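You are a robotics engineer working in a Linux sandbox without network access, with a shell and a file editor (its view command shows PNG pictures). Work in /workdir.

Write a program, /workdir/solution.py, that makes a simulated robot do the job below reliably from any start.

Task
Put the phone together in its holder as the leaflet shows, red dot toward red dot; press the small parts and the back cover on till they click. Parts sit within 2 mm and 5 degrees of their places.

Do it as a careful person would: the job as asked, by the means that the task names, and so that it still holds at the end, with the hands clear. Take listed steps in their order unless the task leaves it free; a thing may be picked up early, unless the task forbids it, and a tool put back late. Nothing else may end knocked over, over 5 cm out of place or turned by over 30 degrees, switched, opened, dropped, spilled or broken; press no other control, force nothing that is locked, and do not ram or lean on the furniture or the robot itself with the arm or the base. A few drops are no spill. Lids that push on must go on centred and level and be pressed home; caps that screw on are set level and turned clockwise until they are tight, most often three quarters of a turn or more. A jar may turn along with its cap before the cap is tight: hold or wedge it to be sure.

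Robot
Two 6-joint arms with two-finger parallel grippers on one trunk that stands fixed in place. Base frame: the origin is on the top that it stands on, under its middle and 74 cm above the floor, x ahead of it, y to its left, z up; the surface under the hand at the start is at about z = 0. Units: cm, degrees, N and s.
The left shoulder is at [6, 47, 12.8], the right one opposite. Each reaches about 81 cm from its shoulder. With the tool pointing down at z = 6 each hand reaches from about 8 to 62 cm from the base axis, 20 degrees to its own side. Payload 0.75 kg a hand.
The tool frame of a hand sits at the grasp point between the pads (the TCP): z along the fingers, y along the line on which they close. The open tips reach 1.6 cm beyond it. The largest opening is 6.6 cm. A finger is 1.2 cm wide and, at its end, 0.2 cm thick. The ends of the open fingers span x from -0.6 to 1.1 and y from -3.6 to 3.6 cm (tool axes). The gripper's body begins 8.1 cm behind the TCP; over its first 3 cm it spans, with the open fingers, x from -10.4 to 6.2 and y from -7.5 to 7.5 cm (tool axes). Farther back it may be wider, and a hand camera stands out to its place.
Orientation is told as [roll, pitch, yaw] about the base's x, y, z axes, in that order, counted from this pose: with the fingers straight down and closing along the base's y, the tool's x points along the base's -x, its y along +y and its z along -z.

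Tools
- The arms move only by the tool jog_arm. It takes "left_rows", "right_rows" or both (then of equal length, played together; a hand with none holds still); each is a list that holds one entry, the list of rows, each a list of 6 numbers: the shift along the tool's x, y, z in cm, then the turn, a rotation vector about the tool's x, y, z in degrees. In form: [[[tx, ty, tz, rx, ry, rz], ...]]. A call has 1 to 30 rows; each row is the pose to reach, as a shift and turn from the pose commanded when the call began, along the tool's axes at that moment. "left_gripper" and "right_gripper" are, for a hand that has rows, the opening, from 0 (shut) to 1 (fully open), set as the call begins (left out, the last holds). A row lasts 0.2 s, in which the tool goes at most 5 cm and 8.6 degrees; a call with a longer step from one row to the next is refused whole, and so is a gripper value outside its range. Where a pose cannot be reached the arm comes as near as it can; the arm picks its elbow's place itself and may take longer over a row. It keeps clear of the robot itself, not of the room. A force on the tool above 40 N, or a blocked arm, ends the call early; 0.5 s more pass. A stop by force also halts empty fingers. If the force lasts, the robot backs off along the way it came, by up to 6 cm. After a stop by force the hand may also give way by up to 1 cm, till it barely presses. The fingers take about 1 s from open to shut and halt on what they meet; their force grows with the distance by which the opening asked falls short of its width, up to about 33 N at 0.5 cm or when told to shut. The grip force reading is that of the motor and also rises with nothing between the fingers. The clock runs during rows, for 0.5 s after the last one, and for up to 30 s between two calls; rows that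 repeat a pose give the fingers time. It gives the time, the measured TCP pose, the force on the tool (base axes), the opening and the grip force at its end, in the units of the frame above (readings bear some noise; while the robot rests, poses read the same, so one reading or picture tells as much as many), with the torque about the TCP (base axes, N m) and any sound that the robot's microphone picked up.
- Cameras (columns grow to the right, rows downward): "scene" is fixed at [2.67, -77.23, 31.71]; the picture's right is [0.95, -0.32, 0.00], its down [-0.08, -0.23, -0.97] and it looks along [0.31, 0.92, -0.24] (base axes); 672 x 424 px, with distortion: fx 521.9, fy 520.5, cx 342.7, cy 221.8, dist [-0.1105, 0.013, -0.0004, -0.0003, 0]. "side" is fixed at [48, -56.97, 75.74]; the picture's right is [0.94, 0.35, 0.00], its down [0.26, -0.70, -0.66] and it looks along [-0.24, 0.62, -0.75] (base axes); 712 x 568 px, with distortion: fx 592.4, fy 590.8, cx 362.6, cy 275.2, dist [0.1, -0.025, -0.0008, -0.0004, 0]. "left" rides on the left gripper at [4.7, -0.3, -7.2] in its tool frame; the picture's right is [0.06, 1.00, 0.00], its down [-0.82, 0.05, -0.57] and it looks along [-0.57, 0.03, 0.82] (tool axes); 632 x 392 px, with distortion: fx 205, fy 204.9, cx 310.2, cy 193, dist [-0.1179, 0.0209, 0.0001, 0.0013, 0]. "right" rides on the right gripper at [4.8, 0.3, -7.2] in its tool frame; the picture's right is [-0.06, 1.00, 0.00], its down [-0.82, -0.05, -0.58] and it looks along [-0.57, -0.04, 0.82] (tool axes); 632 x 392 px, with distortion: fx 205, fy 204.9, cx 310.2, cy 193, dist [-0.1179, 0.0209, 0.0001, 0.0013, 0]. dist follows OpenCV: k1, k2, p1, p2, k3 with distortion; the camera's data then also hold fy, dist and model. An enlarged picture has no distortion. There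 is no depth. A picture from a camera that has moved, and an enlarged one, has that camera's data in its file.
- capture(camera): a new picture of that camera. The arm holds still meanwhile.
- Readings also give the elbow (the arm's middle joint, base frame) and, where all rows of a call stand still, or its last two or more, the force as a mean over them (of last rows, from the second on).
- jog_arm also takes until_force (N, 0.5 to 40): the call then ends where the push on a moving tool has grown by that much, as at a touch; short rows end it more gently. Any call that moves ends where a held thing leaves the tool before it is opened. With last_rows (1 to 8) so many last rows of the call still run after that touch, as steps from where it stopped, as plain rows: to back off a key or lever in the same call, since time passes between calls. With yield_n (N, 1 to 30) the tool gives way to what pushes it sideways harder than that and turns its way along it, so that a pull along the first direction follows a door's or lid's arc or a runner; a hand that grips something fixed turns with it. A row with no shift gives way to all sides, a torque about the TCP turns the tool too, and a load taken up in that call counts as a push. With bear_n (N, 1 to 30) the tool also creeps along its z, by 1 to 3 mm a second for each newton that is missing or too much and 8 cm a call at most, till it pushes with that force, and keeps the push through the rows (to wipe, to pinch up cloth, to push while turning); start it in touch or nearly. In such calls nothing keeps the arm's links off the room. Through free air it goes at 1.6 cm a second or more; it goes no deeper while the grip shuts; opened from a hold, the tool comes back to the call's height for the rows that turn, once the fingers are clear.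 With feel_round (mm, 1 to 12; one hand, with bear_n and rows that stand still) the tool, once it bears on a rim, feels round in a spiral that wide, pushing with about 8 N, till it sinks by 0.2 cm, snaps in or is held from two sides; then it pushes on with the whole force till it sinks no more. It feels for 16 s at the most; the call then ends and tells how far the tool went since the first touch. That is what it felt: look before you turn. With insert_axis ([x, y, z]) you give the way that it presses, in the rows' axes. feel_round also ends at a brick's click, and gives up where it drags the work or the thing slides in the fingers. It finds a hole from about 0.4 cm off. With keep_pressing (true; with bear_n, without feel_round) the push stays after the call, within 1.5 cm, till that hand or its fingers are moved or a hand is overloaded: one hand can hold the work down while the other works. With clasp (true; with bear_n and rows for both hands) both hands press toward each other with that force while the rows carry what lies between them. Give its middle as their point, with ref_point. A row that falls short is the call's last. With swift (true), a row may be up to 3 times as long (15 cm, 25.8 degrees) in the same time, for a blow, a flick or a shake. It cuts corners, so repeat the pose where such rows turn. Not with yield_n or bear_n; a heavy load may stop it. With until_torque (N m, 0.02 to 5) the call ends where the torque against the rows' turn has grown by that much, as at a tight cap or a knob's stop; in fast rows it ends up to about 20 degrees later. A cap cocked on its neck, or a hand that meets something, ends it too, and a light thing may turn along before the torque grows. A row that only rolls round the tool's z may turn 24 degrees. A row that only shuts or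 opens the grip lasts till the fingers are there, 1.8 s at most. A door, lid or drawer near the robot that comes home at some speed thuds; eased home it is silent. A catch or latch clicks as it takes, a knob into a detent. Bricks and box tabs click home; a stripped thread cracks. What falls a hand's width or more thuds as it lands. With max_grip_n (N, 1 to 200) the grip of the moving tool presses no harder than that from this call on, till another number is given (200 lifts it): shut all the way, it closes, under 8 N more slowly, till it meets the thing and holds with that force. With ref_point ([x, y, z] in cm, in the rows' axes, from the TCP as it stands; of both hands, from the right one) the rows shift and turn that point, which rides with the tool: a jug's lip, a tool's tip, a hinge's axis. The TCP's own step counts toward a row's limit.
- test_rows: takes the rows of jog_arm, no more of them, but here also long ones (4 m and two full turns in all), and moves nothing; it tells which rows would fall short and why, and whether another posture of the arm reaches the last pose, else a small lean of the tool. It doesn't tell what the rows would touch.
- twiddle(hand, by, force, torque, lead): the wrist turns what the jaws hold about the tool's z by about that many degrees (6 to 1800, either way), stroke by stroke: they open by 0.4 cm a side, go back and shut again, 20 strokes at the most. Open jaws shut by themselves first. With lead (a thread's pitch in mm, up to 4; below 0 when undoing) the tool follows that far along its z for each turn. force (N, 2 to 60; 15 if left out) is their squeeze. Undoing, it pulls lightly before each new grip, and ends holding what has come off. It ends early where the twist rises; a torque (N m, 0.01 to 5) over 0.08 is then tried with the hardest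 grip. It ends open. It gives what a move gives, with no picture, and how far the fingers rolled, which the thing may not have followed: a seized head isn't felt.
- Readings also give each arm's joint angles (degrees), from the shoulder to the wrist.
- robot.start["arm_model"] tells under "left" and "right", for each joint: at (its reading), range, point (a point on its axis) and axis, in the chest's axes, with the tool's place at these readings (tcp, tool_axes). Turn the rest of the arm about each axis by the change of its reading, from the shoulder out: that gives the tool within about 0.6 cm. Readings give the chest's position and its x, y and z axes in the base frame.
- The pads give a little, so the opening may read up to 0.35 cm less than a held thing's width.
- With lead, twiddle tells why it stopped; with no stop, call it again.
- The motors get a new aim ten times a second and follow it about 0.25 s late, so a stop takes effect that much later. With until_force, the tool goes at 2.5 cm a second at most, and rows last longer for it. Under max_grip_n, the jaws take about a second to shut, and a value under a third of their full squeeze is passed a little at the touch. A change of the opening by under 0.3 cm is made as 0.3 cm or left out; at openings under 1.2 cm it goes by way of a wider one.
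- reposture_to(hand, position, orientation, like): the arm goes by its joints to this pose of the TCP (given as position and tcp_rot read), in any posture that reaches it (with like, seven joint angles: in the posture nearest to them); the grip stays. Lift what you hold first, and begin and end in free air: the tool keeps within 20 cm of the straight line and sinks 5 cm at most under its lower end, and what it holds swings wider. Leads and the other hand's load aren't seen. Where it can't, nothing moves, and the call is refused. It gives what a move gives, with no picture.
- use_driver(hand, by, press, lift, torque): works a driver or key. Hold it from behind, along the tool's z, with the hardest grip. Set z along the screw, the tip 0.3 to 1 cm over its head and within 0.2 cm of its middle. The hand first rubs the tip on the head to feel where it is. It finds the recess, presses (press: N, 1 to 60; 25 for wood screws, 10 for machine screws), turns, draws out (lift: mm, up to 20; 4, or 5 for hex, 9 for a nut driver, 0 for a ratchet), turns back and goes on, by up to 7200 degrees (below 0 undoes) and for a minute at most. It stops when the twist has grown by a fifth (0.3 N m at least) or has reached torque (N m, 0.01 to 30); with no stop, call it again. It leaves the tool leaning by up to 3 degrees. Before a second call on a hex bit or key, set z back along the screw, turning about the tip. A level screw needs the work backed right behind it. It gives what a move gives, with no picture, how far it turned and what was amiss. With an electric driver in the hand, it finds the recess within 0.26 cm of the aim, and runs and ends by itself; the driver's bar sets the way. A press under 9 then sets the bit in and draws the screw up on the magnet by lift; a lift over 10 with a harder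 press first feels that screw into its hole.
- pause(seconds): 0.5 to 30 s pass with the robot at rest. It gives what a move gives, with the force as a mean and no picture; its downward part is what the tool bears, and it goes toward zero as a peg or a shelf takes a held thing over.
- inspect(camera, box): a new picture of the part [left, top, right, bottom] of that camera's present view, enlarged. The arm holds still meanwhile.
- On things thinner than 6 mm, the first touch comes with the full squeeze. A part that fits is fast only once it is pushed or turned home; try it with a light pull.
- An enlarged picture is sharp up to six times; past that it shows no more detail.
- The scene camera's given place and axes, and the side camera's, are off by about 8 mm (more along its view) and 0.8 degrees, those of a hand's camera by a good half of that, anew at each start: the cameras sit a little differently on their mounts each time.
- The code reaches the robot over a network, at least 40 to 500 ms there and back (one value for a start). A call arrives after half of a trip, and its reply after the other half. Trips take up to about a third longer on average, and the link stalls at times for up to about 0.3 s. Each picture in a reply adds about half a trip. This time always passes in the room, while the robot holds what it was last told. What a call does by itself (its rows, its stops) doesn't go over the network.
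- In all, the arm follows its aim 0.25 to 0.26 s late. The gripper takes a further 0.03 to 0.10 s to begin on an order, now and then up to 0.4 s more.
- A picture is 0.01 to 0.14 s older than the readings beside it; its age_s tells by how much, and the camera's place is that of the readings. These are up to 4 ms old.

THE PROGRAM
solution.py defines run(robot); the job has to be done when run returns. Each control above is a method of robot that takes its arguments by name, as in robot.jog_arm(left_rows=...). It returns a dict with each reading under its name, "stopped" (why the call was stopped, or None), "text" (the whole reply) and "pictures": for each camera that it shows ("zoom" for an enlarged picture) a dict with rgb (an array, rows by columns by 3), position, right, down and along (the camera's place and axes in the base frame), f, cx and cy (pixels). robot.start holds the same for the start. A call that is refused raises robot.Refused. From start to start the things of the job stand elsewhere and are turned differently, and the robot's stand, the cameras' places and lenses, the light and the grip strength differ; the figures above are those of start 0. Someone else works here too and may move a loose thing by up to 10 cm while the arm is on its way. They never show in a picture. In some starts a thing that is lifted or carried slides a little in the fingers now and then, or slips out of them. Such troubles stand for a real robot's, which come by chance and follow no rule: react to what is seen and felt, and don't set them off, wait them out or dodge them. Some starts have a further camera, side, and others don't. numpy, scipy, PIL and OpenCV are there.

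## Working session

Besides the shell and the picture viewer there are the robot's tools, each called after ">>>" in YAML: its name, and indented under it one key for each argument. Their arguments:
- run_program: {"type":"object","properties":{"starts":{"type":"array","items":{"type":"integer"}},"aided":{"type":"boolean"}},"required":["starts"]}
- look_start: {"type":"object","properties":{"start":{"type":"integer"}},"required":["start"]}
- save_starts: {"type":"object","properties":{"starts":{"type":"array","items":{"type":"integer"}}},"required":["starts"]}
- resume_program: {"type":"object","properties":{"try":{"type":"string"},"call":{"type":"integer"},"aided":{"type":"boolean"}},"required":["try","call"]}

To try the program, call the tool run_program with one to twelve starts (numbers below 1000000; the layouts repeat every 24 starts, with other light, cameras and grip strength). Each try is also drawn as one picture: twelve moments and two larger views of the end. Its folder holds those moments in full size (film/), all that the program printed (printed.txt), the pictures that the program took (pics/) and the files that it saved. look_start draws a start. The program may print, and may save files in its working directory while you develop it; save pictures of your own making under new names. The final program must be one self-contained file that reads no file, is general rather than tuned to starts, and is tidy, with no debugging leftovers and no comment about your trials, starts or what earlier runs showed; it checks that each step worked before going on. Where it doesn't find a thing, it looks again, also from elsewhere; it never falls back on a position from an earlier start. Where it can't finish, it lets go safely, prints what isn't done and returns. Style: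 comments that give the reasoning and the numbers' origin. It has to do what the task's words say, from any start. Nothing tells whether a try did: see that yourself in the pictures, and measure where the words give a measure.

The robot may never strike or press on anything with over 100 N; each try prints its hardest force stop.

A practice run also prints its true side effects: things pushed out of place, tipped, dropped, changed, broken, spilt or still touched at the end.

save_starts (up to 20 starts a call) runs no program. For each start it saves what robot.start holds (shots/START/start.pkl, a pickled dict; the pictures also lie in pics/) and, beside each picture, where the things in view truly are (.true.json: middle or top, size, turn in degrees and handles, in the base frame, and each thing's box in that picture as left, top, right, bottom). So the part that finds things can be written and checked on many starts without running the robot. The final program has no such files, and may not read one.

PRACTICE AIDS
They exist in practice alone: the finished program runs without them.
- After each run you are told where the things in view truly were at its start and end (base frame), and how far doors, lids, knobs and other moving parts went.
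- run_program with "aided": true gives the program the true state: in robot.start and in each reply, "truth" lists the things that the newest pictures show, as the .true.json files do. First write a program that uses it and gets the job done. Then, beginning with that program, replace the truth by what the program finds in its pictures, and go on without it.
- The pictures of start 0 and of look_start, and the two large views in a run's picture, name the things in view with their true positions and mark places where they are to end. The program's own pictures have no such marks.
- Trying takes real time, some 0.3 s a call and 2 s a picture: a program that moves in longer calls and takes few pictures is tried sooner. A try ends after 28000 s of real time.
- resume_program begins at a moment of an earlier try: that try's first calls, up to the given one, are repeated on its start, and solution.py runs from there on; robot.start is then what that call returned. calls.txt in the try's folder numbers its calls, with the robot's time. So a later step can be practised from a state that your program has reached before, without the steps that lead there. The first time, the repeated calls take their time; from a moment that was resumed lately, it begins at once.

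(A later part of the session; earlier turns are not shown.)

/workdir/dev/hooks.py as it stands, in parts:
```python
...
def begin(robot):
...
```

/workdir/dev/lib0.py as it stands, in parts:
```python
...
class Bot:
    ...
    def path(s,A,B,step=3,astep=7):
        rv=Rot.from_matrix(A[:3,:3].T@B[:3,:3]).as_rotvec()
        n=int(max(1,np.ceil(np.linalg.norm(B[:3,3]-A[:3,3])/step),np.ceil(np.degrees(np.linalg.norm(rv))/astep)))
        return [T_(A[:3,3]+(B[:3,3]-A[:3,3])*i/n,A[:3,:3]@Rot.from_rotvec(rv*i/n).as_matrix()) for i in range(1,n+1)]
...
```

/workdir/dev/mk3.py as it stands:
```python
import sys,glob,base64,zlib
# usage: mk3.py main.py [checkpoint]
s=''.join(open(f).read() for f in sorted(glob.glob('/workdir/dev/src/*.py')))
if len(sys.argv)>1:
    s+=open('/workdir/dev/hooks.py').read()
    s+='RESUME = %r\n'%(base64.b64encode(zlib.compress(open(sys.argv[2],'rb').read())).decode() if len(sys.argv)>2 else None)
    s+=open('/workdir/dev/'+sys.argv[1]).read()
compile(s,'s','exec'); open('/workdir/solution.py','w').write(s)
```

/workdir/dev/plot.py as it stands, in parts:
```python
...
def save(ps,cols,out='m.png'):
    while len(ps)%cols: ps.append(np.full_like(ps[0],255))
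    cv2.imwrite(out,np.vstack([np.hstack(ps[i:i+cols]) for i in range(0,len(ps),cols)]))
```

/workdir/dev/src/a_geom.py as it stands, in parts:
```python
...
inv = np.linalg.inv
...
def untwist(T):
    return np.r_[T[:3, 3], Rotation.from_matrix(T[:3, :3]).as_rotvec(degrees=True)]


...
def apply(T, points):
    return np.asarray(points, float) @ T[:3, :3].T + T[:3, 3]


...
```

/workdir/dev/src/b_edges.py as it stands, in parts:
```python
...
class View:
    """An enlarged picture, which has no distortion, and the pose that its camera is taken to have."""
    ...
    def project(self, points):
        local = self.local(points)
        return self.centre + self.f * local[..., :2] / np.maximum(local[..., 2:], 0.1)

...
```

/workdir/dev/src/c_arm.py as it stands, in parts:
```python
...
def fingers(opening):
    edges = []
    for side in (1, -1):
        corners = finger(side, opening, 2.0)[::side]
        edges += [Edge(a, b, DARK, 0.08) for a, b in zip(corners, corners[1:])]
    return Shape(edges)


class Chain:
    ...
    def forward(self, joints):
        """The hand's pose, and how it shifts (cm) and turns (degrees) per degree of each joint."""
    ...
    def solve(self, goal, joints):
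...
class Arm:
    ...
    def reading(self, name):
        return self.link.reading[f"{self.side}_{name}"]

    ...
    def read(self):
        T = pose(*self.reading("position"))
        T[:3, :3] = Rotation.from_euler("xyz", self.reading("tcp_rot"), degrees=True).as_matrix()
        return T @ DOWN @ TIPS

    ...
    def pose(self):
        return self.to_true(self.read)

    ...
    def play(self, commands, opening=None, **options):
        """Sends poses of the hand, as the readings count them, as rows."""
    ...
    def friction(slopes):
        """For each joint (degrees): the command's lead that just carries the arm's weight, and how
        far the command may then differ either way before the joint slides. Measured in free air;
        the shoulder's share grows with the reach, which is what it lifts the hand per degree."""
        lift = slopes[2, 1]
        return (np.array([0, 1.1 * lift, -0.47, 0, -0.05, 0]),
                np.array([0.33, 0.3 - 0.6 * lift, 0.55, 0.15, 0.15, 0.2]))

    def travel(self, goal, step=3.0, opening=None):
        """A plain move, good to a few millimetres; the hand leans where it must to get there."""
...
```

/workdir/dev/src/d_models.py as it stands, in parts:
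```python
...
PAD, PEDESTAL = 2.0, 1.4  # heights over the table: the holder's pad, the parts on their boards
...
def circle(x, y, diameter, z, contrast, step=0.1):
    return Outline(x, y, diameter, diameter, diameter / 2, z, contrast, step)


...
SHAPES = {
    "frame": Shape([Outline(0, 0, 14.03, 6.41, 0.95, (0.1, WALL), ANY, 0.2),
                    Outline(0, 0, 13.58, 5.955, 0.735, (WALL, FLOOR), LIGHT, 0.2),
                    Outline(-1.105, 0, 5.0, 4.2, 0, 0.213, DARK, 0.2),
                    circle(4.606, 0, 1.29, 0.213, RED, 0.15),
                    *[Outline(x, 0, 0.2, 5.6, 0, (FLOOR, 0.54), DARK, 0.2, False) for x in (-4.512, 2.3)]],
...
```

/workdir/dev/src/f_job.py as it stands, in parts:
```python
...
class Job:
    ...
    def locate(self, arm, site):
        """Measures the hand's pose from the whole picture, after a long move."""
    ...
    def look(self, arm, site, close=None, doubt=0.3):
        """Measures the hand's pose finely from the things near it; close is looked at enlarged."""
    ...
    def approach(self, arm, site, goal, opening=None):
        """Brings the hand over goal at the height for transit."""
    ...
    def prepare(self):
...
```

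View /workdir/dev/m.png

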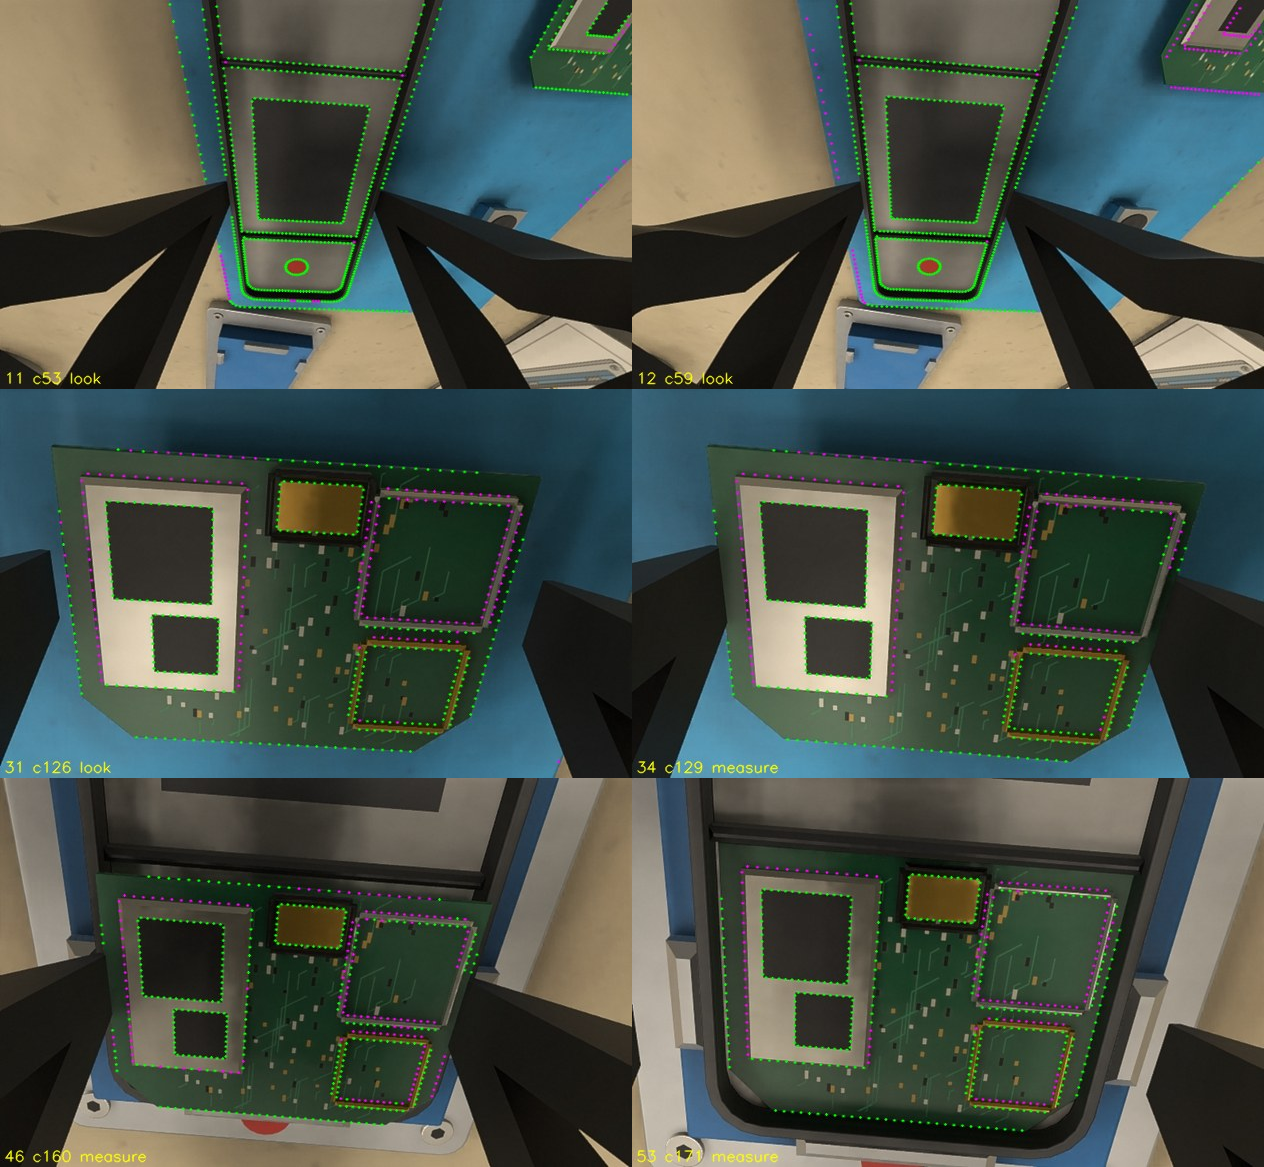

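```bash
cd /workdir/dev; cat > lib.py <<'E'
import glob,pickle,json,os
exec(''.join(open(f).read() for f in sorted(glob.glob('/workdir/dev/src/*.py'))))
np.set_printoptions(precision=3,suppress=True,linewidth=200)
from PIL import Image
def R(n): return glob.glob(f'/workdir/runs/{n:03d}*')[0]
def cp(n,c): return pickle.load(open(f'{R(n)}/cp_{c}.pkl','rb'))
def pic(f):
    j=json.load(open(f[:-4]+'.json')); j['rgb']=np.array(Image.open(f)); return j
def zooms(n): return sorted(glob.glob(R(n)+'/pics/*zoom.png'),key=lambda f:int(os.path.basename(f).split('_')[0]))
E
python3 - <<'E'
from lib import *
for n in (28,29):
    c=cp(n,20)
    for s in('left','right'): print(n,s,untwist(inv(c['A'][s]['given_mount'])@c['A'][s]['mount']), c['A'][s]['mount'][:3,3])
    print(zooms(n)[:4])
print(json.load(open(zooms(29)[0][:-4]+'.json')))
E
head -12 /workdir/runs/029*/calls.txt | cut -c1-200; sed -n 56,60p /workdir/runs/029*/calls.txt | cut -c1-200; sed -n 100,105p /workdir/runs/028*/calls.txt | cut -c1-200
```

```text
28 left [-0.348  0.002  0.579 -0.598  0.084 -0.196] [-4.007 -0.681  8.352]
28 right [ 0.334  0.282 -0.476 -0.033 -0.285  0.416] [-4.653  0.539  9.357]
['/workdir/runs/028_start0/pics/003_zoom.png', '/workdir/runs/028_start0/pics/005_zoom.png', '/workdir/runs/028_start0/pics/009_zoom.png', '/workdir/runs/028_start0/pics/011_zoom.png']
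29 left [-0.348  0.002  0.579 -0.598  0.084 -0.196] [-4.007 -0.681  8.352]
29 right [ 0.334  0.282 -0.476 -0.033 -0.285  0.416] [-4.653  0.539  9.357]
['/workdir/runs/029_start0/pics/003_zoom.png', '/workdir/runs/029_start0/pics/005_zoom.png', '/workdir/runs/029_start0/pics/009_zoom.png', '/workdir/runs/029_start0/pics/011_zoom.png']
{'position': [23.78, 41.54, 30.47], 'right': [-0.054, 0.9985, 0.0031], 'down': [0.8245, 0.0429, 0.5644], 'along': [0.5633, 0.033, -0.8256], 'f': 172.3, 'cx': 313.3, 'cy': 192.1, 'age_s': 0.051}
1 1.6 s reposture_to
2 3.0 s jog_arm
3 3.2 s inspect
4 4.6 s jog_arm
5 4.8 s inspect
6 6.6 s reposture_to
7 8.0 s jog_arm
8 8.1 s inspect
9 9.6 s jog_arm
10 9.8 s inspect
11 12.0 s jog_arm
12 12.2 s inspect
56 148.6 s jog_arm
57 155.3 s jog_arm
58 156.8 s jog_arm
59 157.1 s inspect
60 159.0 s jog_arm
100 202.2 s jog_arm
101 208.8 s jog_arm
102 210.5 s jog_arm
103 210.7 s inspect
104 211.0 s inspect
105 212.9 s jog_arm
```

```bash
cd /workdir/dev; python3 - <<'E'
from lib import *
import re
ims=[]
for n,call in ((28,106),(29,61)):
    calls=[l.split() for l in open(R(n)+'/calls.txt')]
    k=sum(1 for c in calls[:call] if c[-1]=='inspect')-1
    p=pic(zooms(n)[k]); print({a:b for a,b in p.items() if a!='rgb'})
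    c=cp(n,call); v=View(p); v.pose=c['A']['left']['mount']; L=c['T']['frame'][1]; print(untwist(L))
    im=p['rgb'].copy()
    for sh,T,col in ((fingers(6.35),np.eye(4),(255,255,0)),(SHAPES['frame'],L,(0,255,0))):
        for q in v.project(apply(T,sh.far)): cv2.circle(im,tuple(q.round().astype(int)),0,col,-1)
    ims.append(cv2.resize(im[150:330,100:520],None,fx=3,fy=3))
Image.fromarray(np.vstack(ims)).save('m.png')
E
```

```text
{'position': [27.08, 33.91, 13.19], 'right': [0.9378, 0.3431, -0.0535], 'down': [0.3046, -0.7393, 0.6005], 'along': [0.1665, -0.5795, -0.7978], 'f': 261.7, 'cx': 278.3, 'cy': 295.4, 'age_s': 0.041}
[ 0.011 -0.012 -0.464 -0.526  0.135  0.203]
{'position': [26.98, 33.8, 13.2], 'right': [0.9336, 0.3538, -0.0557], 'down': [0.3139, -0.733, 0.6035], 'along': [0.1727, -0.581, -0.7954], 'f': 261.9, 'cx': 265.4, 'cy': 294.7, 'age_s': 0.044}
[ 0.007  0.172 -0.468  0.269 -0.053 -0.043]
```

View /workdir/dev/m.png

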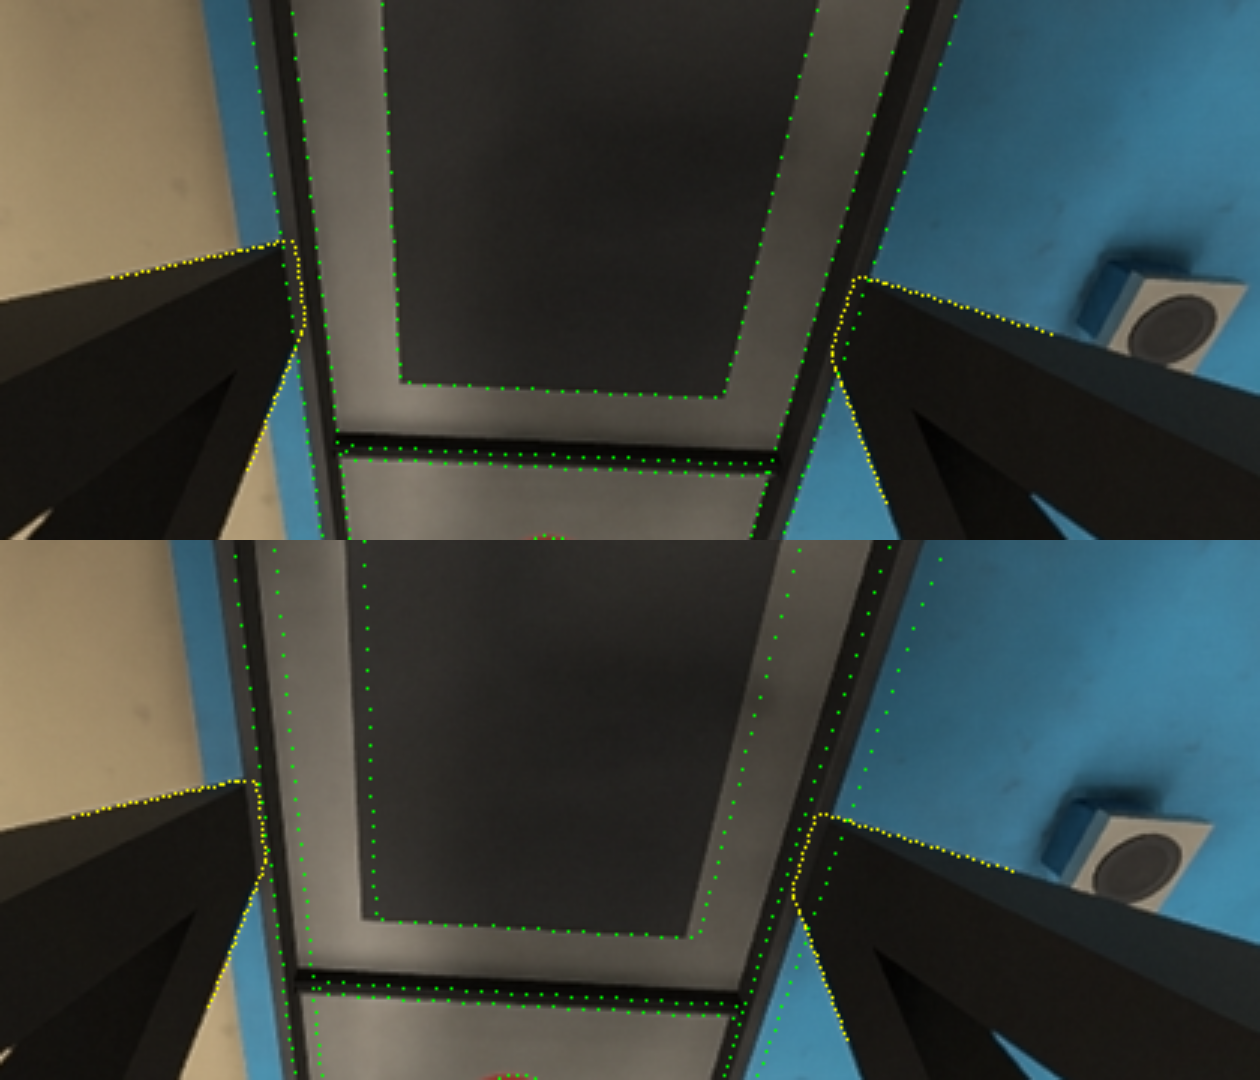

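```bash
cd /workdir/dev; python3 - <<'E'
from lib import *
n=29
calls=[l.split() for l in open(R(n)+'/calls.txt')]; Z=zooms(n)
raw={r[0]:r for r in pickle.load(open(R(n)+'/raw.pkl','rb'))}
c=cp(n,20); k=-1
print(untwist(c['A']['left']['given_mount']), c['start']['left_position'], c['start']['left_tcp_rot'], {k:v for k,v in c['start']['pictures']['left'].items() if k!='rgb'})
for i,cl in enumerate(calls):
    if cl[-1]!='inspect': continue
    k+=1
    if i in raw:
        r=raw[i]; v=View(pic(Z[k])); H=v.read@inv(c['A'][r[1]]['given_mount'])
        print(i,r[1],r[2],untwist(inv(r[9][0])@H))
E
```

```text
[ -4.362  -0.353   8.824 104.255 110.746  34.942] [37.3, 18.68, 21.48] [0.8, 0.9, -0.3] {'position': array([32.8 , 18.25, 28.77]), 'right': array([-0.054,  0.999,  0.013]), 'down': array([0.826, 0.037, 0.563]), 'along': array([ 0.561,  0.042, -0.826]), 'f': 205.0, 'cx': 310.2, 'cy': 193.0, 'fy': 204.9, 'dist': array([-0.118,  0.021,  0.   ,  0.001,  0.   ]), 'model': 'radial', 'age_s': 0.02}
2 left grip [ 0.007 -0.024 -0.034  0.026 -0.027 -0.03 ]
4 left grip [ 0.015 -0.023 -0.035  0.026 -0.012 -0.02 ]
7 right grip [-0.007  0.026 -0.029  0.043  0.085  0.045]
9 right grip [-0.022  0.024 -0.022  0.036  0.118  0.034]
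11 left glide [ 0.028 -0.05   0.049 -0.042 -0.043  0.042]
13 left glide [-0.017 -0.031 -0.009  0.019 -0.008 -0.032]
16 right glide [ 0.036  0.019  0.046 -0.002  0.032 -0.045]
18 right glide [ 0.016  0.065  0.02   0.028  0.079 -0.008]
21 left glide [-0.007  0.27   0.047  0.194 -0.062 -0.134]
23 left glide [-0.029  0.23  -0.007  0.138 -0.114 -0.018]
26 left glide [-0.07   0.182 -0.047  0.189  0.079 -0.068]
28 left glide [ 0.033  0.186 -0.094  0.187 -0.145 -0.076]
30 left glide [-0.039  0.229 -0.04   0.215 -0.037 -0.052]
45 left settle [-0.012  0.195 -0.004  0.127 -0.091 -0.082]
52 left settle [ 0.03   0.206 -0.014  0.15  -0.105 -0.044]
58 left grip [ 0.021  0.208 -0.022  0.099 -0.13  -0.055]
60 left glide [-0.002  0.178  0.014  0.125 -0.053 -0.056]
64 left glide [-0.036  0.239 -0.017  0.191 -0.116 -0.038]
76 left settle [-0.021  0.213 -0.019  0.13  -0.052 -0.006]
91 left settle [-0.057  0.212 -0.026  0.167 -0.051 -0.011]
102 left grip [-0.048  0.208 -0.004  0.147 -0.134 -0.023]
108 left grip [-0.049  0.238  0.011  0.11  -0.124 -0.057]
111 left glide [-0.02   0.236 -0.014  0.13  -0.11  -0.112]
113 left glide [-0.028  0.191 -0.048  0.147 -0.106 -0.068]
117 left settle [ 0.015  0.214 -0.023  0.16  -0.058 -0.046]
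124 left settle [-0.003  0.186 -0.01   0.137 -0.061 -0.006]
127 left grip [-0.016  0.165 -0.021  0.063 -0.14  -0.048]
130 left glide [ 0.012  0.19  -0.03   0.105 -0.123 -0.02 ]
133 left glide [ 0.04   0.249 -0.022  0.089 -0.09  -0.035]
135 left glide [-0.063  0.217 -0.093  0.085 -0.028 -0.086]
142 left settle [-0.016  0.209 -0.03   0.18  -0.052 -0.074]
152 left settle [-0.043  0.178  0.002  0.151 -0.127 -0.01 ]
158 left settle [-0.005  0.198 -0.023  0.188 -0.041 -0.065]
165 left grip [-0.037  0.198 -0.015  0.178 -0.104 -0.001]
169 left grip [-0.04   0.242  0.02   0.118 -0.11   0.019]
```

```bash
cd /workdir/dev; python3 - <<'E'
from lib import *
raw=pickle.load(open(R(29)+'/raw.pkl','rb'))
for r in raw:
    if 31<r[0]<53 or 76<r[0]<92: print(r[0],r[7],'lead',(r[4]-r[3]).round(2),'dq',(r[6]-r[3]),'p',r[9][0][:3,3].round(2))
E
```

```text
32 30 lead [ 0.06 -0.18 -0.11 -0.35  0.25  0.47] dq [ 0.017  0.262  0.141 -0.171  0.249  0.129] p [27.82 29.28  2.56]
33 27 lead [ 0.02 -0.93 -0.53 -0.23 -0.51  0.43] dq [-0.039 -0.101  0.068 -0.085 -0.687  0.29 ] p [28.04 29.19  2.58]
34 2 lead [ 0.22 -0.57 -0.81  0.1   0.24 -0.11] dq [ 0.002  0.016 -0.019  0.034  0.283 -0.01 ] p [27.95 29.23  2.58]
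35 2 lead [ 0.22 -0.89 -0.66  0.06 -0.2  -0.12] dq [ 0.017 -0.01  -0.184 -0.013  0.199 -0.062] p [27.99 29.19  2.66]
36 30 lead [ 0.06 -0.43 -0.11 -0.03  0.1   0.13] dq [ 0.056 -0.029  0.148 -0.237  0.109  0.211] p [27.9  29.31  2.61]
37 9 lead [-0.05 -0.2  -0.11  0.24 -0.45 -0.14] dq [-0.008  0.076  0.08   0.057 -0.514 -0.067] p [27.99 29.24  2.54]
38 18 lead [-0.02 -0.93 -0.82  0.25 -0.06 -0.13] dq [-0.032 -0.006 -0.308  0.062  0.238 -0.056] p [28.09 29.15  2.67]
39 30 lead [ 0.04 -0.51 -0.11  0.24  0.35 -0.03] dq [-0.002 -0.008  0.306  0.071  0.118  0.049] p [27.87 29.29  2.55]
40 15 lead [ 0.06 -0.89 -0.83  0.22 -0.44 -0.23] dq [-0.038 -0.018 -0.113  0.302 -0.309 -0.344] p [28.   29.12  2.61]
41 11 lead [ 0.19 -0.56 -0.11 -0.22  0.23  0.25] dq [ 0.027 -0.066  0.119 -0.243  0.176  0.192] p [27.92 29.24  2.59]
42 9 lead [ 0.14 -0.15 -0.63  0.08 -0.31  0.04] dq [ 0.03   0.088 -0.006  0.071 -0.301 -0.03 ] p [27.98 29.16  2.55]
43 16 lead [ 0.01 -0.92 -0.83 -0.17  0.13  0.22] dq [-0.004 -0.007 -0.114 -0.008  0.121  0.009] p [28.01 29.14  2.6 ]
44 9 lead [ 0.04 -0.75 -0.11 -0.2   0.25  0.26] dq [ 0.053 -0.031  0.073 -0.324  0.263  0.274] p [27.93 29.28  2.58]
45 2 lead [-0.22 -0.72 -0.64  0.23 -0.3  -0.1 ] dq [ 0.014  0.006 -0.03   0.062 -0.201  0.067] p [27.99 29.21  2.59]
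47 30 lead [ 0.03 -0.15 -0.16  0.25  0.06 -0.27] dq [ 0.016  0.251  0.117  0.095  0.194 -0.046] p [27.81 29.29  2.42]
48 30 lead [-0.   -0.15 -0.14  0.13 -0.6  -0.26] dq [ 0.023  0.198  0.028 -0.003 -0.367  0.006] p [27.87 29.24  2.31]
49 30 lead [-0.04 -0.19 -0.11  0.07 -0.49 -0.26] dq [ 0.058  0.206  0.017 -0.067 -0.148  0.091] p [27.87 29.23  2.2 ]
50 30 lead [-0.13 -0.38 -0.11 -0.   -0.54 -0.26] dq [-0.037  0.011  0.234 -0.004 -0.37  -0.255] p [27.87 29.27  2.1 ]
51 8 lead [-0.22 -0.29 -0.11  0.23 -0.66  0.03] dq [-0.034  0.059  0.11   0.226 -0.691 -0.015] p [27.99 29.14  2.03]
52 23 lead [-0.06 -0.86 -0.83 -0.1  -0.04 -0.16] dq [-0.087 -0.108 -0.065  0.023  0.459 -0.081] p [27.92 29.22  2.11]
78 30 lead [ 0.02 -0.36 -0.13 -0.24  0.18  0.34] dq [ 0.057  0.15   0.145 -0.194 -0.173  0.132] p [28.62  8.6   3.09]
79 18 lead [-0.21 -0.53 -0.11 -0.17 -0.03  0.35] dq [-0.015 -0.075  0.296  0.063 -0.314  0.034] p [28.59  8.63  3.01]
80 28 lead [-0.1  -0.65 -0.83 -0.21 -0.25  0.28] dq [ 0.024  0.114 -0.133 -0.141 -0.19   0.38 ] p [28.68  8.54  2.97]
81 16 lead [-0.22 -1.25 -0.83 -0.02  0.29 -0.23] dq [-0.023 -0.069 -0.229 -0.076  0.615 -0.05 ] p [28.67  8.63  3.14]
82 30 lead [-0.09 -0.48 -0.11  0.18  0.01 -0.25] dq [ 0.069  0.046  0.242  0.011 -0.292  0.044] p [28.6   8.64  2.99]
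83 16 lead [-0.22 -1.1  -0.83 -0.1  -0.22 -0.25] dq [-0.013  0.054 -0.325 -0.064  0.366 -0.06 ] p [28.65  8.61  3.1 ]
84 30 lead [-0.22 -0.83 -0.11  0.1  -0.   -0.2 ] dq [ 0.015  0.029  0.063  0.1   -0.037 -0.135] p [28.6   8.61  3.05]
85 21 lead [-0.22 -1.15 -0.11 -0.19 -0.19  0.13] dq [-0.043 -0.133  0.345 -0.024 -0.568 -0.066] p [28.66  8.61  2.99]
86 26 lead [-0.19 -0.84 -0.83  0.11 -0.01  0.02] dq [ 0.008  0.039 -0.341 -0.023  0.524  0.051] p [28.65  8.61  3.12]
87 30 lead [-0.18 -0.61 -0.11  0.11 -0.    0.06] dq [-0.007  0.039  0.046  0.101 -0.043  0.043] p [28.62  8.61  3.07]
88 18 lead [-0.22 -0.84 -0.11 -0.1  -0.14 -0.12] dq [ 0.     0.025  0.059 -0.094 -0.133  0.035] p [28.65  8.62  3.02]
89 10 lead [-0.22 -1.36 -0.33  0.14 -0.07 -0.21] dq [ 0.02  -0.006 -0.178  0.036  0.318  0.023] p [28.62  8.61  3.11]
90 30 lead [-0.22 -0.8  -0.11 -0.08 -0.16 -0.16] dq [ 0.024 -0.025  0.268 -0.131 -0.422 -0.042] p [28.64  8.63  3.  ]
91 8 lead [-0.22 -1.36 -0.78  0.15 -0.16 -0.02] dq [-0.093 -0.017 -0.067  0.244  0.108 -0.299] p [28.64  8.62  3.05]
```

```bash
cd /workdir/dev; cat > r2.py <<'E'
def run(robot):
    job=begin(robot); job.prepare()
    a=job.arms['left']; H=job.things['holder']; rec=[]
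    G=H.pose@pose(0,0,PAD+2); job.approach(a,H,G,6.6); job.locate(a,H); a.travel(G); job.look(a,H)
    def cam(v): return v.read@inv(a.given_mount)
    def step(q,n,tag):
        a.play([a.chain.forward(q)[0]]*n); v=job.look(a,H,None,.1)[0]
        rec.append(dict(tag=tag,t=job.link.reading['time_s'],cmd=q,read=a.read,cam=cam(v),true=v.pose@inv(a.mount),qr=a.joints,qc=a.chain.solve(cam(v),q),ja=a.reading('joint angles'),F=a.reading('contact_force')))
        return rec[-1]['qc']
    q=a.joints; sag,band=a.friction(a.chain.forward(q)[1]); q=step(q+sag,2,'0')
    for j in (2,1,0,4,3,5):
        for f in (.3,.6,.8,1.0,0,-.3,-.6,-.8,-1.0,0) if j<3 else (.5,1,1.5,2.5,-.5,-1,-1.5,-2.5):
            c=q+sag+np.eye(6)[j]*band[j]*f
            step(c,2,(j,f)); q=step(c,15,(j,f))
    pickle.dump((rec,sag,band),open('rec.pkl','wb'))
E
python3 mk3.py r2.py
```

```text
(no output)
```

>>> run_program:
  starts: [0]

```text
start 0: the program ran to its end; ended at 332 s after 242 calls; force stops 0; side effects: none; picture: runs/030_start0/film.png
truly, at the start (base frame, cm): phone frame middle [28.1, 29.3, 1.8], turned -79.0 degrees; main board middle [36.6, 37.7, 1.5], turned -79.0 degrees; charging board middle [33.8, -10.2, 1.6], turned -84.0 degrees; phone battery middle [25.6, -30.5, 1.6], turned -84.0 degrees; large camera middle [38.1, 30.3, 1.6], turned -79.0 degrees; small camera middle [39.1, 24.8, 1.6], turned -79.0 degrees; loudspeaker middle [32.0, -15.8, 1.6], turned -84.0 degrees; vibration motor middle [36.8, -15.3, 1.6], turned -84.0 degrees; board shield middle [37.8, -25.9, 1.4], turned -84.0 degrees; connector strip middle [33.0, -26.3, 1.3], turned -84.0 degrees; back cover middle [24.2, -16.8, 1.5], turned -84.0 degrees; blue parts board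 middle [30.3, -21.4, 0.7], turned -84.0 degrees; blue parts board middle [33.2, 30.4, 0.7], turned -79.0 degrees; leaflet middle [62.0, 4.0, 13.3], turned -87.0 degrees
truly, at the end (base frame, cm): phone frame middle [28.1, 29.3, 1.8], turned -79.0 degrees; main board middle [36.6, 37.7, 1.5], turned -79.0 degrees; charging board middle [33.8, -10.2, 1.6], turned -84.0 degrees; phone battery middle [25.6, -30.5, 1.6], turned -84.0 degrees; large camera middle [38.1, 30.3, 1.6], turned -79.0 degrees; small camera middle [39.1, 24.8, 1.6], turned -79.0 degrees; loudspeaker middle [32.0, -15.8, 1.6], turned -84.0 degrees; vibration motor middle [36.8, -15.3, 1.6], turned -84.0 degrees; board shield middle [37.8, -25.9, 1.4], turned -84.0 degrees; connector strip middle [33.0, -26.3, 1.3], turned -84.0 degrees; back cover middle [24.2, -16.8, 1.5], turned -84.0 degrees; blue parts board middle [33.2, 30.4, 0.7], turned -79.0 degrees; blue parts board middle [30.3, -21.4, 0.7], turned -84.0 degrees; leaflet middle [62.0, 4.0, 13.3], turned -87.0 degrees
```

```bash
cd /workdir/dev; cat > an.py <<'E'
from lib import *
import sys
rec,sag,band=pickle.load(open(R(int(sys.argv[1]))+'/rec.pkl','rb'))
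print(sag,band)
d=lambda a,b:np.array([np.r_[r[a][:3,3]-r[b][:3,3],untwist(r[a]@inv(r[b]))[3:]] for r in rec])
for a,b in(('read','cam'),('true','cam'),('true','read')): x=d(a,b); print(a,b,x.mean(0),'sd',x.std(0),'sd step',np.diff(x,axis=0).std(0)/2**.5)
for i in range(1,len(rec)-1,2):
    p,r,s=rec[i-1:i+2]; j=r['tag'][0]
    print(r['tag'],'lead %.2f'%(r['cmd']-p['qc']-sag)[j],'cam %.3f %.3f'%((r['qc']-p['qc'])[j],(s['qc']-r['qc'])[j]),'read %.3f %.3f'%((r['qr']-p['qr'])[j],(s['qr']-r['qr'])[j]),'all',(s['qc']-p['qc']).round(2),'dtrue',(s['true']-p['true'])[:3,3].round(2))
E
python3 an.py 30
```

```text
[ 0.    -0.853 -0.47   0.    -0.05   0.   ] [0.33  0.765 0.55  0.15  0.15  0.2  ]
read cam [-0.221 -0.051  0.031  0.077  0.171  0.013] sd [0.016 0.022 0.014 0.038 0.037 0.026] sd step [0.014 0.018 0.009 0.038 0.036 0.024]
true cam [-0.032  0.041 -0.368  2.478 -3.47  -2.864] sd [0.026 0.02  0.028 0.082 0.048 0.024] sd step [0.008 0.009 0.007 0.009 0.019 0.007]
true read [ 0.189  0.092 -0.399  2.397 -3.639 -2.883] sd [0.028 0.02  0.027 0.092 0.056 0.03 ] sd step [0.012 0.014 0.008 0.039 0.038 0.024]
(2, 0.3) lead 0.17 cam 0.054 0.102 read 0.059 0.034 all [-0.14 -0.03  0.16  0.03 -0.33 -0.29] dtrue [ 0.1   0.   -0.06]
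(2, 0.6) lead 0.33 cam 0.020 0.093 read 0.205 0.087 all [-0.02  0.02  0.11 -0.18 -0.29 -0.01] dtrue [ 0.09  0.02 -0.08]
(2, 0.8) lead 0.44 cam -0.010 0.083 read -0.046 0.111 all [-0.02  0.06  0.07  0.   -0.14  0.  ] dtrue [ 0.01  0.04 -0.08]
(2, 1.0) lead 0.55 cam 0.380 0.059 read 0.347 0.070 all [-0.07  0.01  0.44 -0.   -0.28 -0.05] dtrue [-0.06  0.15 -0.22]
(2, 0) lead 0.00 cam 0.067 0.064 read -0.014 0.078 all [-0.03 -0.06  0.13 -0.12 -0.31  0.01] dtrue [ 0.1  -0.03 -0.02]
(2, -0.3) lead -0.17 cam -0.060 0.005 read 0.041 -0.007 all [-0.04  0.01 -0.06 -0.07 -0.07 -0.03] dtrue [ 0.06 -0.    0.02]
(2, -0.6) lead -0.33 cam -0.005 -0.055 read -0.023 -0.088 all [-0.01 -0.02 -0.06 -0.01 -0.   -0.  ] dtrue [ 0.06 -0.02  0.05]
(2, -0.8) lead -0.44 cam -0.134 -0.089 read -0.162 -0.188 all [-0.05 -0.   -0.22 -0.08  0.08 -0.04] dtrue [ 0.1  -0.06  0.12]
(2, -1.0) lead -0.55 cam -0.303 -0.073 read -0.118 -0.055 all [-0.02  0.04 -0.38 -0.15 -0.14  0.01] dtrue [ 0.19 -0.18  0.15]
(2, 0) lead 0.00 cam -0.044 0.020 read -0.077 0.016 all [ 0.02  0.   -0.02  0.   -0.13  0.02] dtrue [ 0.04 -0.04 -0.01]
(1, 0.3) lead 0.23 cam -0.003 0.030 read -0.009 0.011 all [-0.02  0.03  0.01 -0.01 -0.12 -0.01] dtrue [ 0.03 -0.02 -0.02]
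(1, 0.6) lead 0.46 cam -0.042 0.068 read 0.034 -0.014 all [-0.01  0.03  0.29 -0.01 -0.66 -0.02] dtrue [ 0.05 -0.05 -0.15]
(1, 0.8) lead 0.61 cam -0.035 0.090 read 0.023 0.055 all [-0.03  0.05  0.16  0.   -0.39 -0.01] dtrue [ 0.04 -0.03 -0.1 ]
(1, 1.0) lead 0.77 cam 0.178 0.065 read 0.100 0.127 all [-0.06  0.24  0.09  0.   -0.28 -0.11] dtrue [ 0.03  0.01 -0.25]
(1, 0) lead -0.00 cam -0.022 -0.028 read 0.061 -0.065 all [-0.01 -0.05  0.19 -0.12 -0.44 -0.  ] dtrue [ 0.09 -0.03 -0.04]
(1, -0.3) lead -0.23 cam -0.016 -0.023 read -0.038 0.010 all [-0.01 -0.04  0.03 -0.06 -0.12  0.  ] dtrue [ 0.05 -0.01  0.01]
(1, -0.6) lead -0.46 cam -0.005 -0.045 read 0.011 -0.059 all [-0.02 -0.05 -0.05 -0.07  0.06  0.  ] dtrue [0.04 0.02 0.05]
(1, -0.8) lead -0.61 cam -0.006 -0.083 read -0.044 -0.057 all [-0.03 -0.09  0.03 -0.04 -0.35  0.01] dtrue [ 0.09 -0.07  0.04]
(1, -1.0) lead -0.77 cam -0.031 -0.120 read -0.030 -0.099 all [-0.06 -0.15  0.05  0.04 -0.09 -0.05] dtrue [ 0.06 -0.03  0.1 ]
(1, 0) lead -0.00 cam 0.036 -0.010 read 0.009 -0.056 all [-0.05  0.03  0.06 -0.06 -0.44 -0.01] dtrue [ 0.09 -0.06 -0.01]
(0, 0.3) lead 0.10 cam -0.011 -0.015 read 0.032 -0.007 all [-0.03 -0.01  0.05 -0.01 -0.11 -0.02] dtrue [ 0.03 -0.01 -0.01]
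(0, 0.6) lead 0.20 cam 0.005 -0.005 read -0.046 0.032 all [ 0.    0.01 -0.07 -0.02  0.08  0.01] dtrue [ 0.01 -0.01  0.03]
(0, 0.8) lead 0.26 cam 0.008 0.014 read -0.004 0.011 all [ 0.02  0.    0.02 -0.01 -0.04  0.01] dtrue [-0.   -0.01 -0.01]
(0, 1.0) lead 0.33 cam 0.001 0.003 read 0.000 0.007 all [ 0.   -0.01 -0.01 -0.01  0.01  0.  ] dtrue [-0.   -0.    0.01]
(0, 0) lead 0.00 cam 0.000 -0.039 read -0.007 -0.039 all [-0.04  0.01 -0.05 -0.01  0.07 -0.01] dtrue [0.03 0.02 0.02]
(0, -0.3) lead -0.10 cam 0.003 -0.029 read -0.025 -0.029 all [-0.03  0.01 -0.04 -0.01  0.02 -0.05] dtrue [ 0.04  0.01 -0.  ]
(0, -0.6) lead -0.20 cam -0.076 -0.037 read -0.086 -0.036 all [-0.11  0.03 -0.06  0.02 -0.02 -0.13] dtrue [0.1  0.02 0.01]
(0, -0.8) lead -0.26 cam -0.171 -0.018 read -0.156 0.008 all [-0.19  0.05 -0.14 -0.1  -0.01 -0.06] dtrue [0.18 0.07 0.02]
(0, -1.0) lead -0.33 cam -0.271 -0.035 read -0.266 -0.036 all [-0.31  0.02 -0.05 -0.02 -0.01 -0.05] dtrue [0.2  0.09 0.03]
(0, 0) lead 0.00 cam -0.011 0.006 read -0.004 -0.037 all [-0.01  0.05 -0.12 -0.01  0.    0.04] dtrue [ 0.05 -0.01  0.02]
(4, 0.5) lead 0.08 cam 0.005 -0.001 read 0.007 0.036 all [-0.03  0.01 -0.04 -0.01  0.   -0.01] dtrue [ 0.03 -0.    0.01]
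(4, 1) lead 0.15 cam 0.012 -0.006 read -0.064 0.054 all [-0.03 -0.01 -0.01 -0.01  0.01 -0.01] dtrue [0.03 0.   0.01]
(4, 1.5) lead 0.23 cam -0.003 -0.006 read 0.000 0.013 all [-0.04 -0.04  0.04  0.   -0.01 -0.05] dtrue [0.02 0.   0.  ]
(4, 2.5) lead 0.38 cam 0.007 -0.011 read 0.000 -0.043 all [-0.03 -0.    0.03 -0.   -0.   -0.01] dtrue [ 0.01  0.03 -0.02]
(4, -0.5) lead -0.07 cam 0.003 -0.002 read -0.009 0.050 all [-0.02  0.02 -0.06 -0.    0.   -0.01] dtrue [ 0.04 -0.02  0.01]
(4, -1) lead -0.15 cam -0.492 -0.011 read -0.453 -0.049 all [ 0.01 -0.02  0.08 -0.05 -0.5   0.01] dtrue [ 0.11 -0.1  -0.02]
(4, -1.5) lead -0.22 cam -0.454 -0.024 read -0.397 -0.058 all [-0.06  0.05  0.02 -0.04 -0.48 -0.03] dtrue [ 0.1  -0.09 -0.02]
(4, -2.5) lead -0.37 cam -0.526 -0.019 read -0.527 -0.034 all [-0.01 -0.02  0.06 -0.03 -0.54 -0.01] dtrue [ 0.14 -0.14 -0.01]
(3, 0.5) lead 0.08 cam -0.006 -0.013 read 0.002 -0.000 all [-0.02  0.02 -0.03 -0.02  0.01 -0.01] dtrue [ 0.02  0.   -0.  ]
(3, 1) lead 0.15 cam -0.004 -0.028 read -0.061 0.061 all [ 0.01  0.03 -0.1  -0.03  0.1   0.03] dtrue [0.03 0.   0.02]
(3, 1.5) lead 0.23 cam -0.002 -0.006 read 0.001 -0.001 all [-0.02  0.02 -0.06 -0.01  0.01 -0.01] dtrue [ 0.04 -0.02  0.01]
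(3, 2.5) lead 0.38 cam 0.101 0.011 read 0.090 0.062 all [-0.01  0.03 -0.06  0.11 -0.   -0.01] dtrue [-0.01 -0.04  0.01]
(3, -0.5) lead -0.08 cam 0.012 0.012 read 0.007 0.005 all [-0.03  0.01  0.04  0.02 -0.05 -0.11] dtrue [ 0.01  0.02 -0.02]
(3, -1) lead -0.15 cam -0.475 0.092 read -0.533 0.060 all [-0.08 -0.02  0.16 -0.38 -0.43 -0.07] dtrue [ 0.15  0.02 -0.06]
(3, -1.5) lead -0.23 cam -0.483 -0.007 read -0.434 -0.102 all [ 0.06  0.04  0.04 -0.49 -0.19  0.07] dtrue [ 0.15  0.06 -0.01]
(3, -2.5) lead -0.38 cam -0.480 -0.009 read -0.435 0.002 all [-0.03 -0.02  0.03 -0.49 -0.12  0.04] dtrue [ 0.15  0.06 -0.01]
(5, 0.5) lead 0.10 cam 0.008 -0.003 read -0.008 0.000 all [-0.02 -0.    0.   -0.01  0.    0.  ] dtrue [ 0.01  0.01 -0.  ]
(5, 1) lead 0.20 cam 0.005 0.016 read -0.011 0.000 all [ 0.   -0.01 -0.01 -0.01  0.01  0.02] dtrue [0.01 0.   0.01]
(5, 1.5) lead 0.30 cam -0.000 0.004 read -0.010 0.101 all [-0.01  0.01 -0.02 -0.01  0.01  0.  ] dtrue [0.01 0.   0.01]
(5, 2.5) lead 0.50 cam 0.249 0.028 read 0.139 0.149 all [ 0.02  0.04  0.02 -0.07 -0.5   0.28] dtrue [ 0.11 -0.1  -0.01]
(5, -0.5) lead -0.10 cam -0.051 0.031 read -0.168 0.144 all [-0.04 -0.    0.1  -0.14 -0.43 -0.02] dtrue [ 0.11 -0.05 -0.02]
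(5, -1) lead -0.20 cam 0.010 -0.005 read -0.005 -0.026 all [-0.02  0.01  0.11 -0.02 -0.55  0.  ] dtrue [ 0.09 -0.09 -0.04]
(5, -1.5) lead -0.30 cam -0.030 -0.001 read -0.020 -0.030 all [-0.04 -0.04  0.03 -0.02  0.01 -0.03] dtrue [ 0.03  0.02 -0.01]
(5, -2.5) lead -0.50 cam -0.526 0.003 read -0.612 0.010 all [-0.03  0.04 -0.02 -0.12 -0.31 -0.52] dtrue [ 0.12 -0.06 -0.  ]
```

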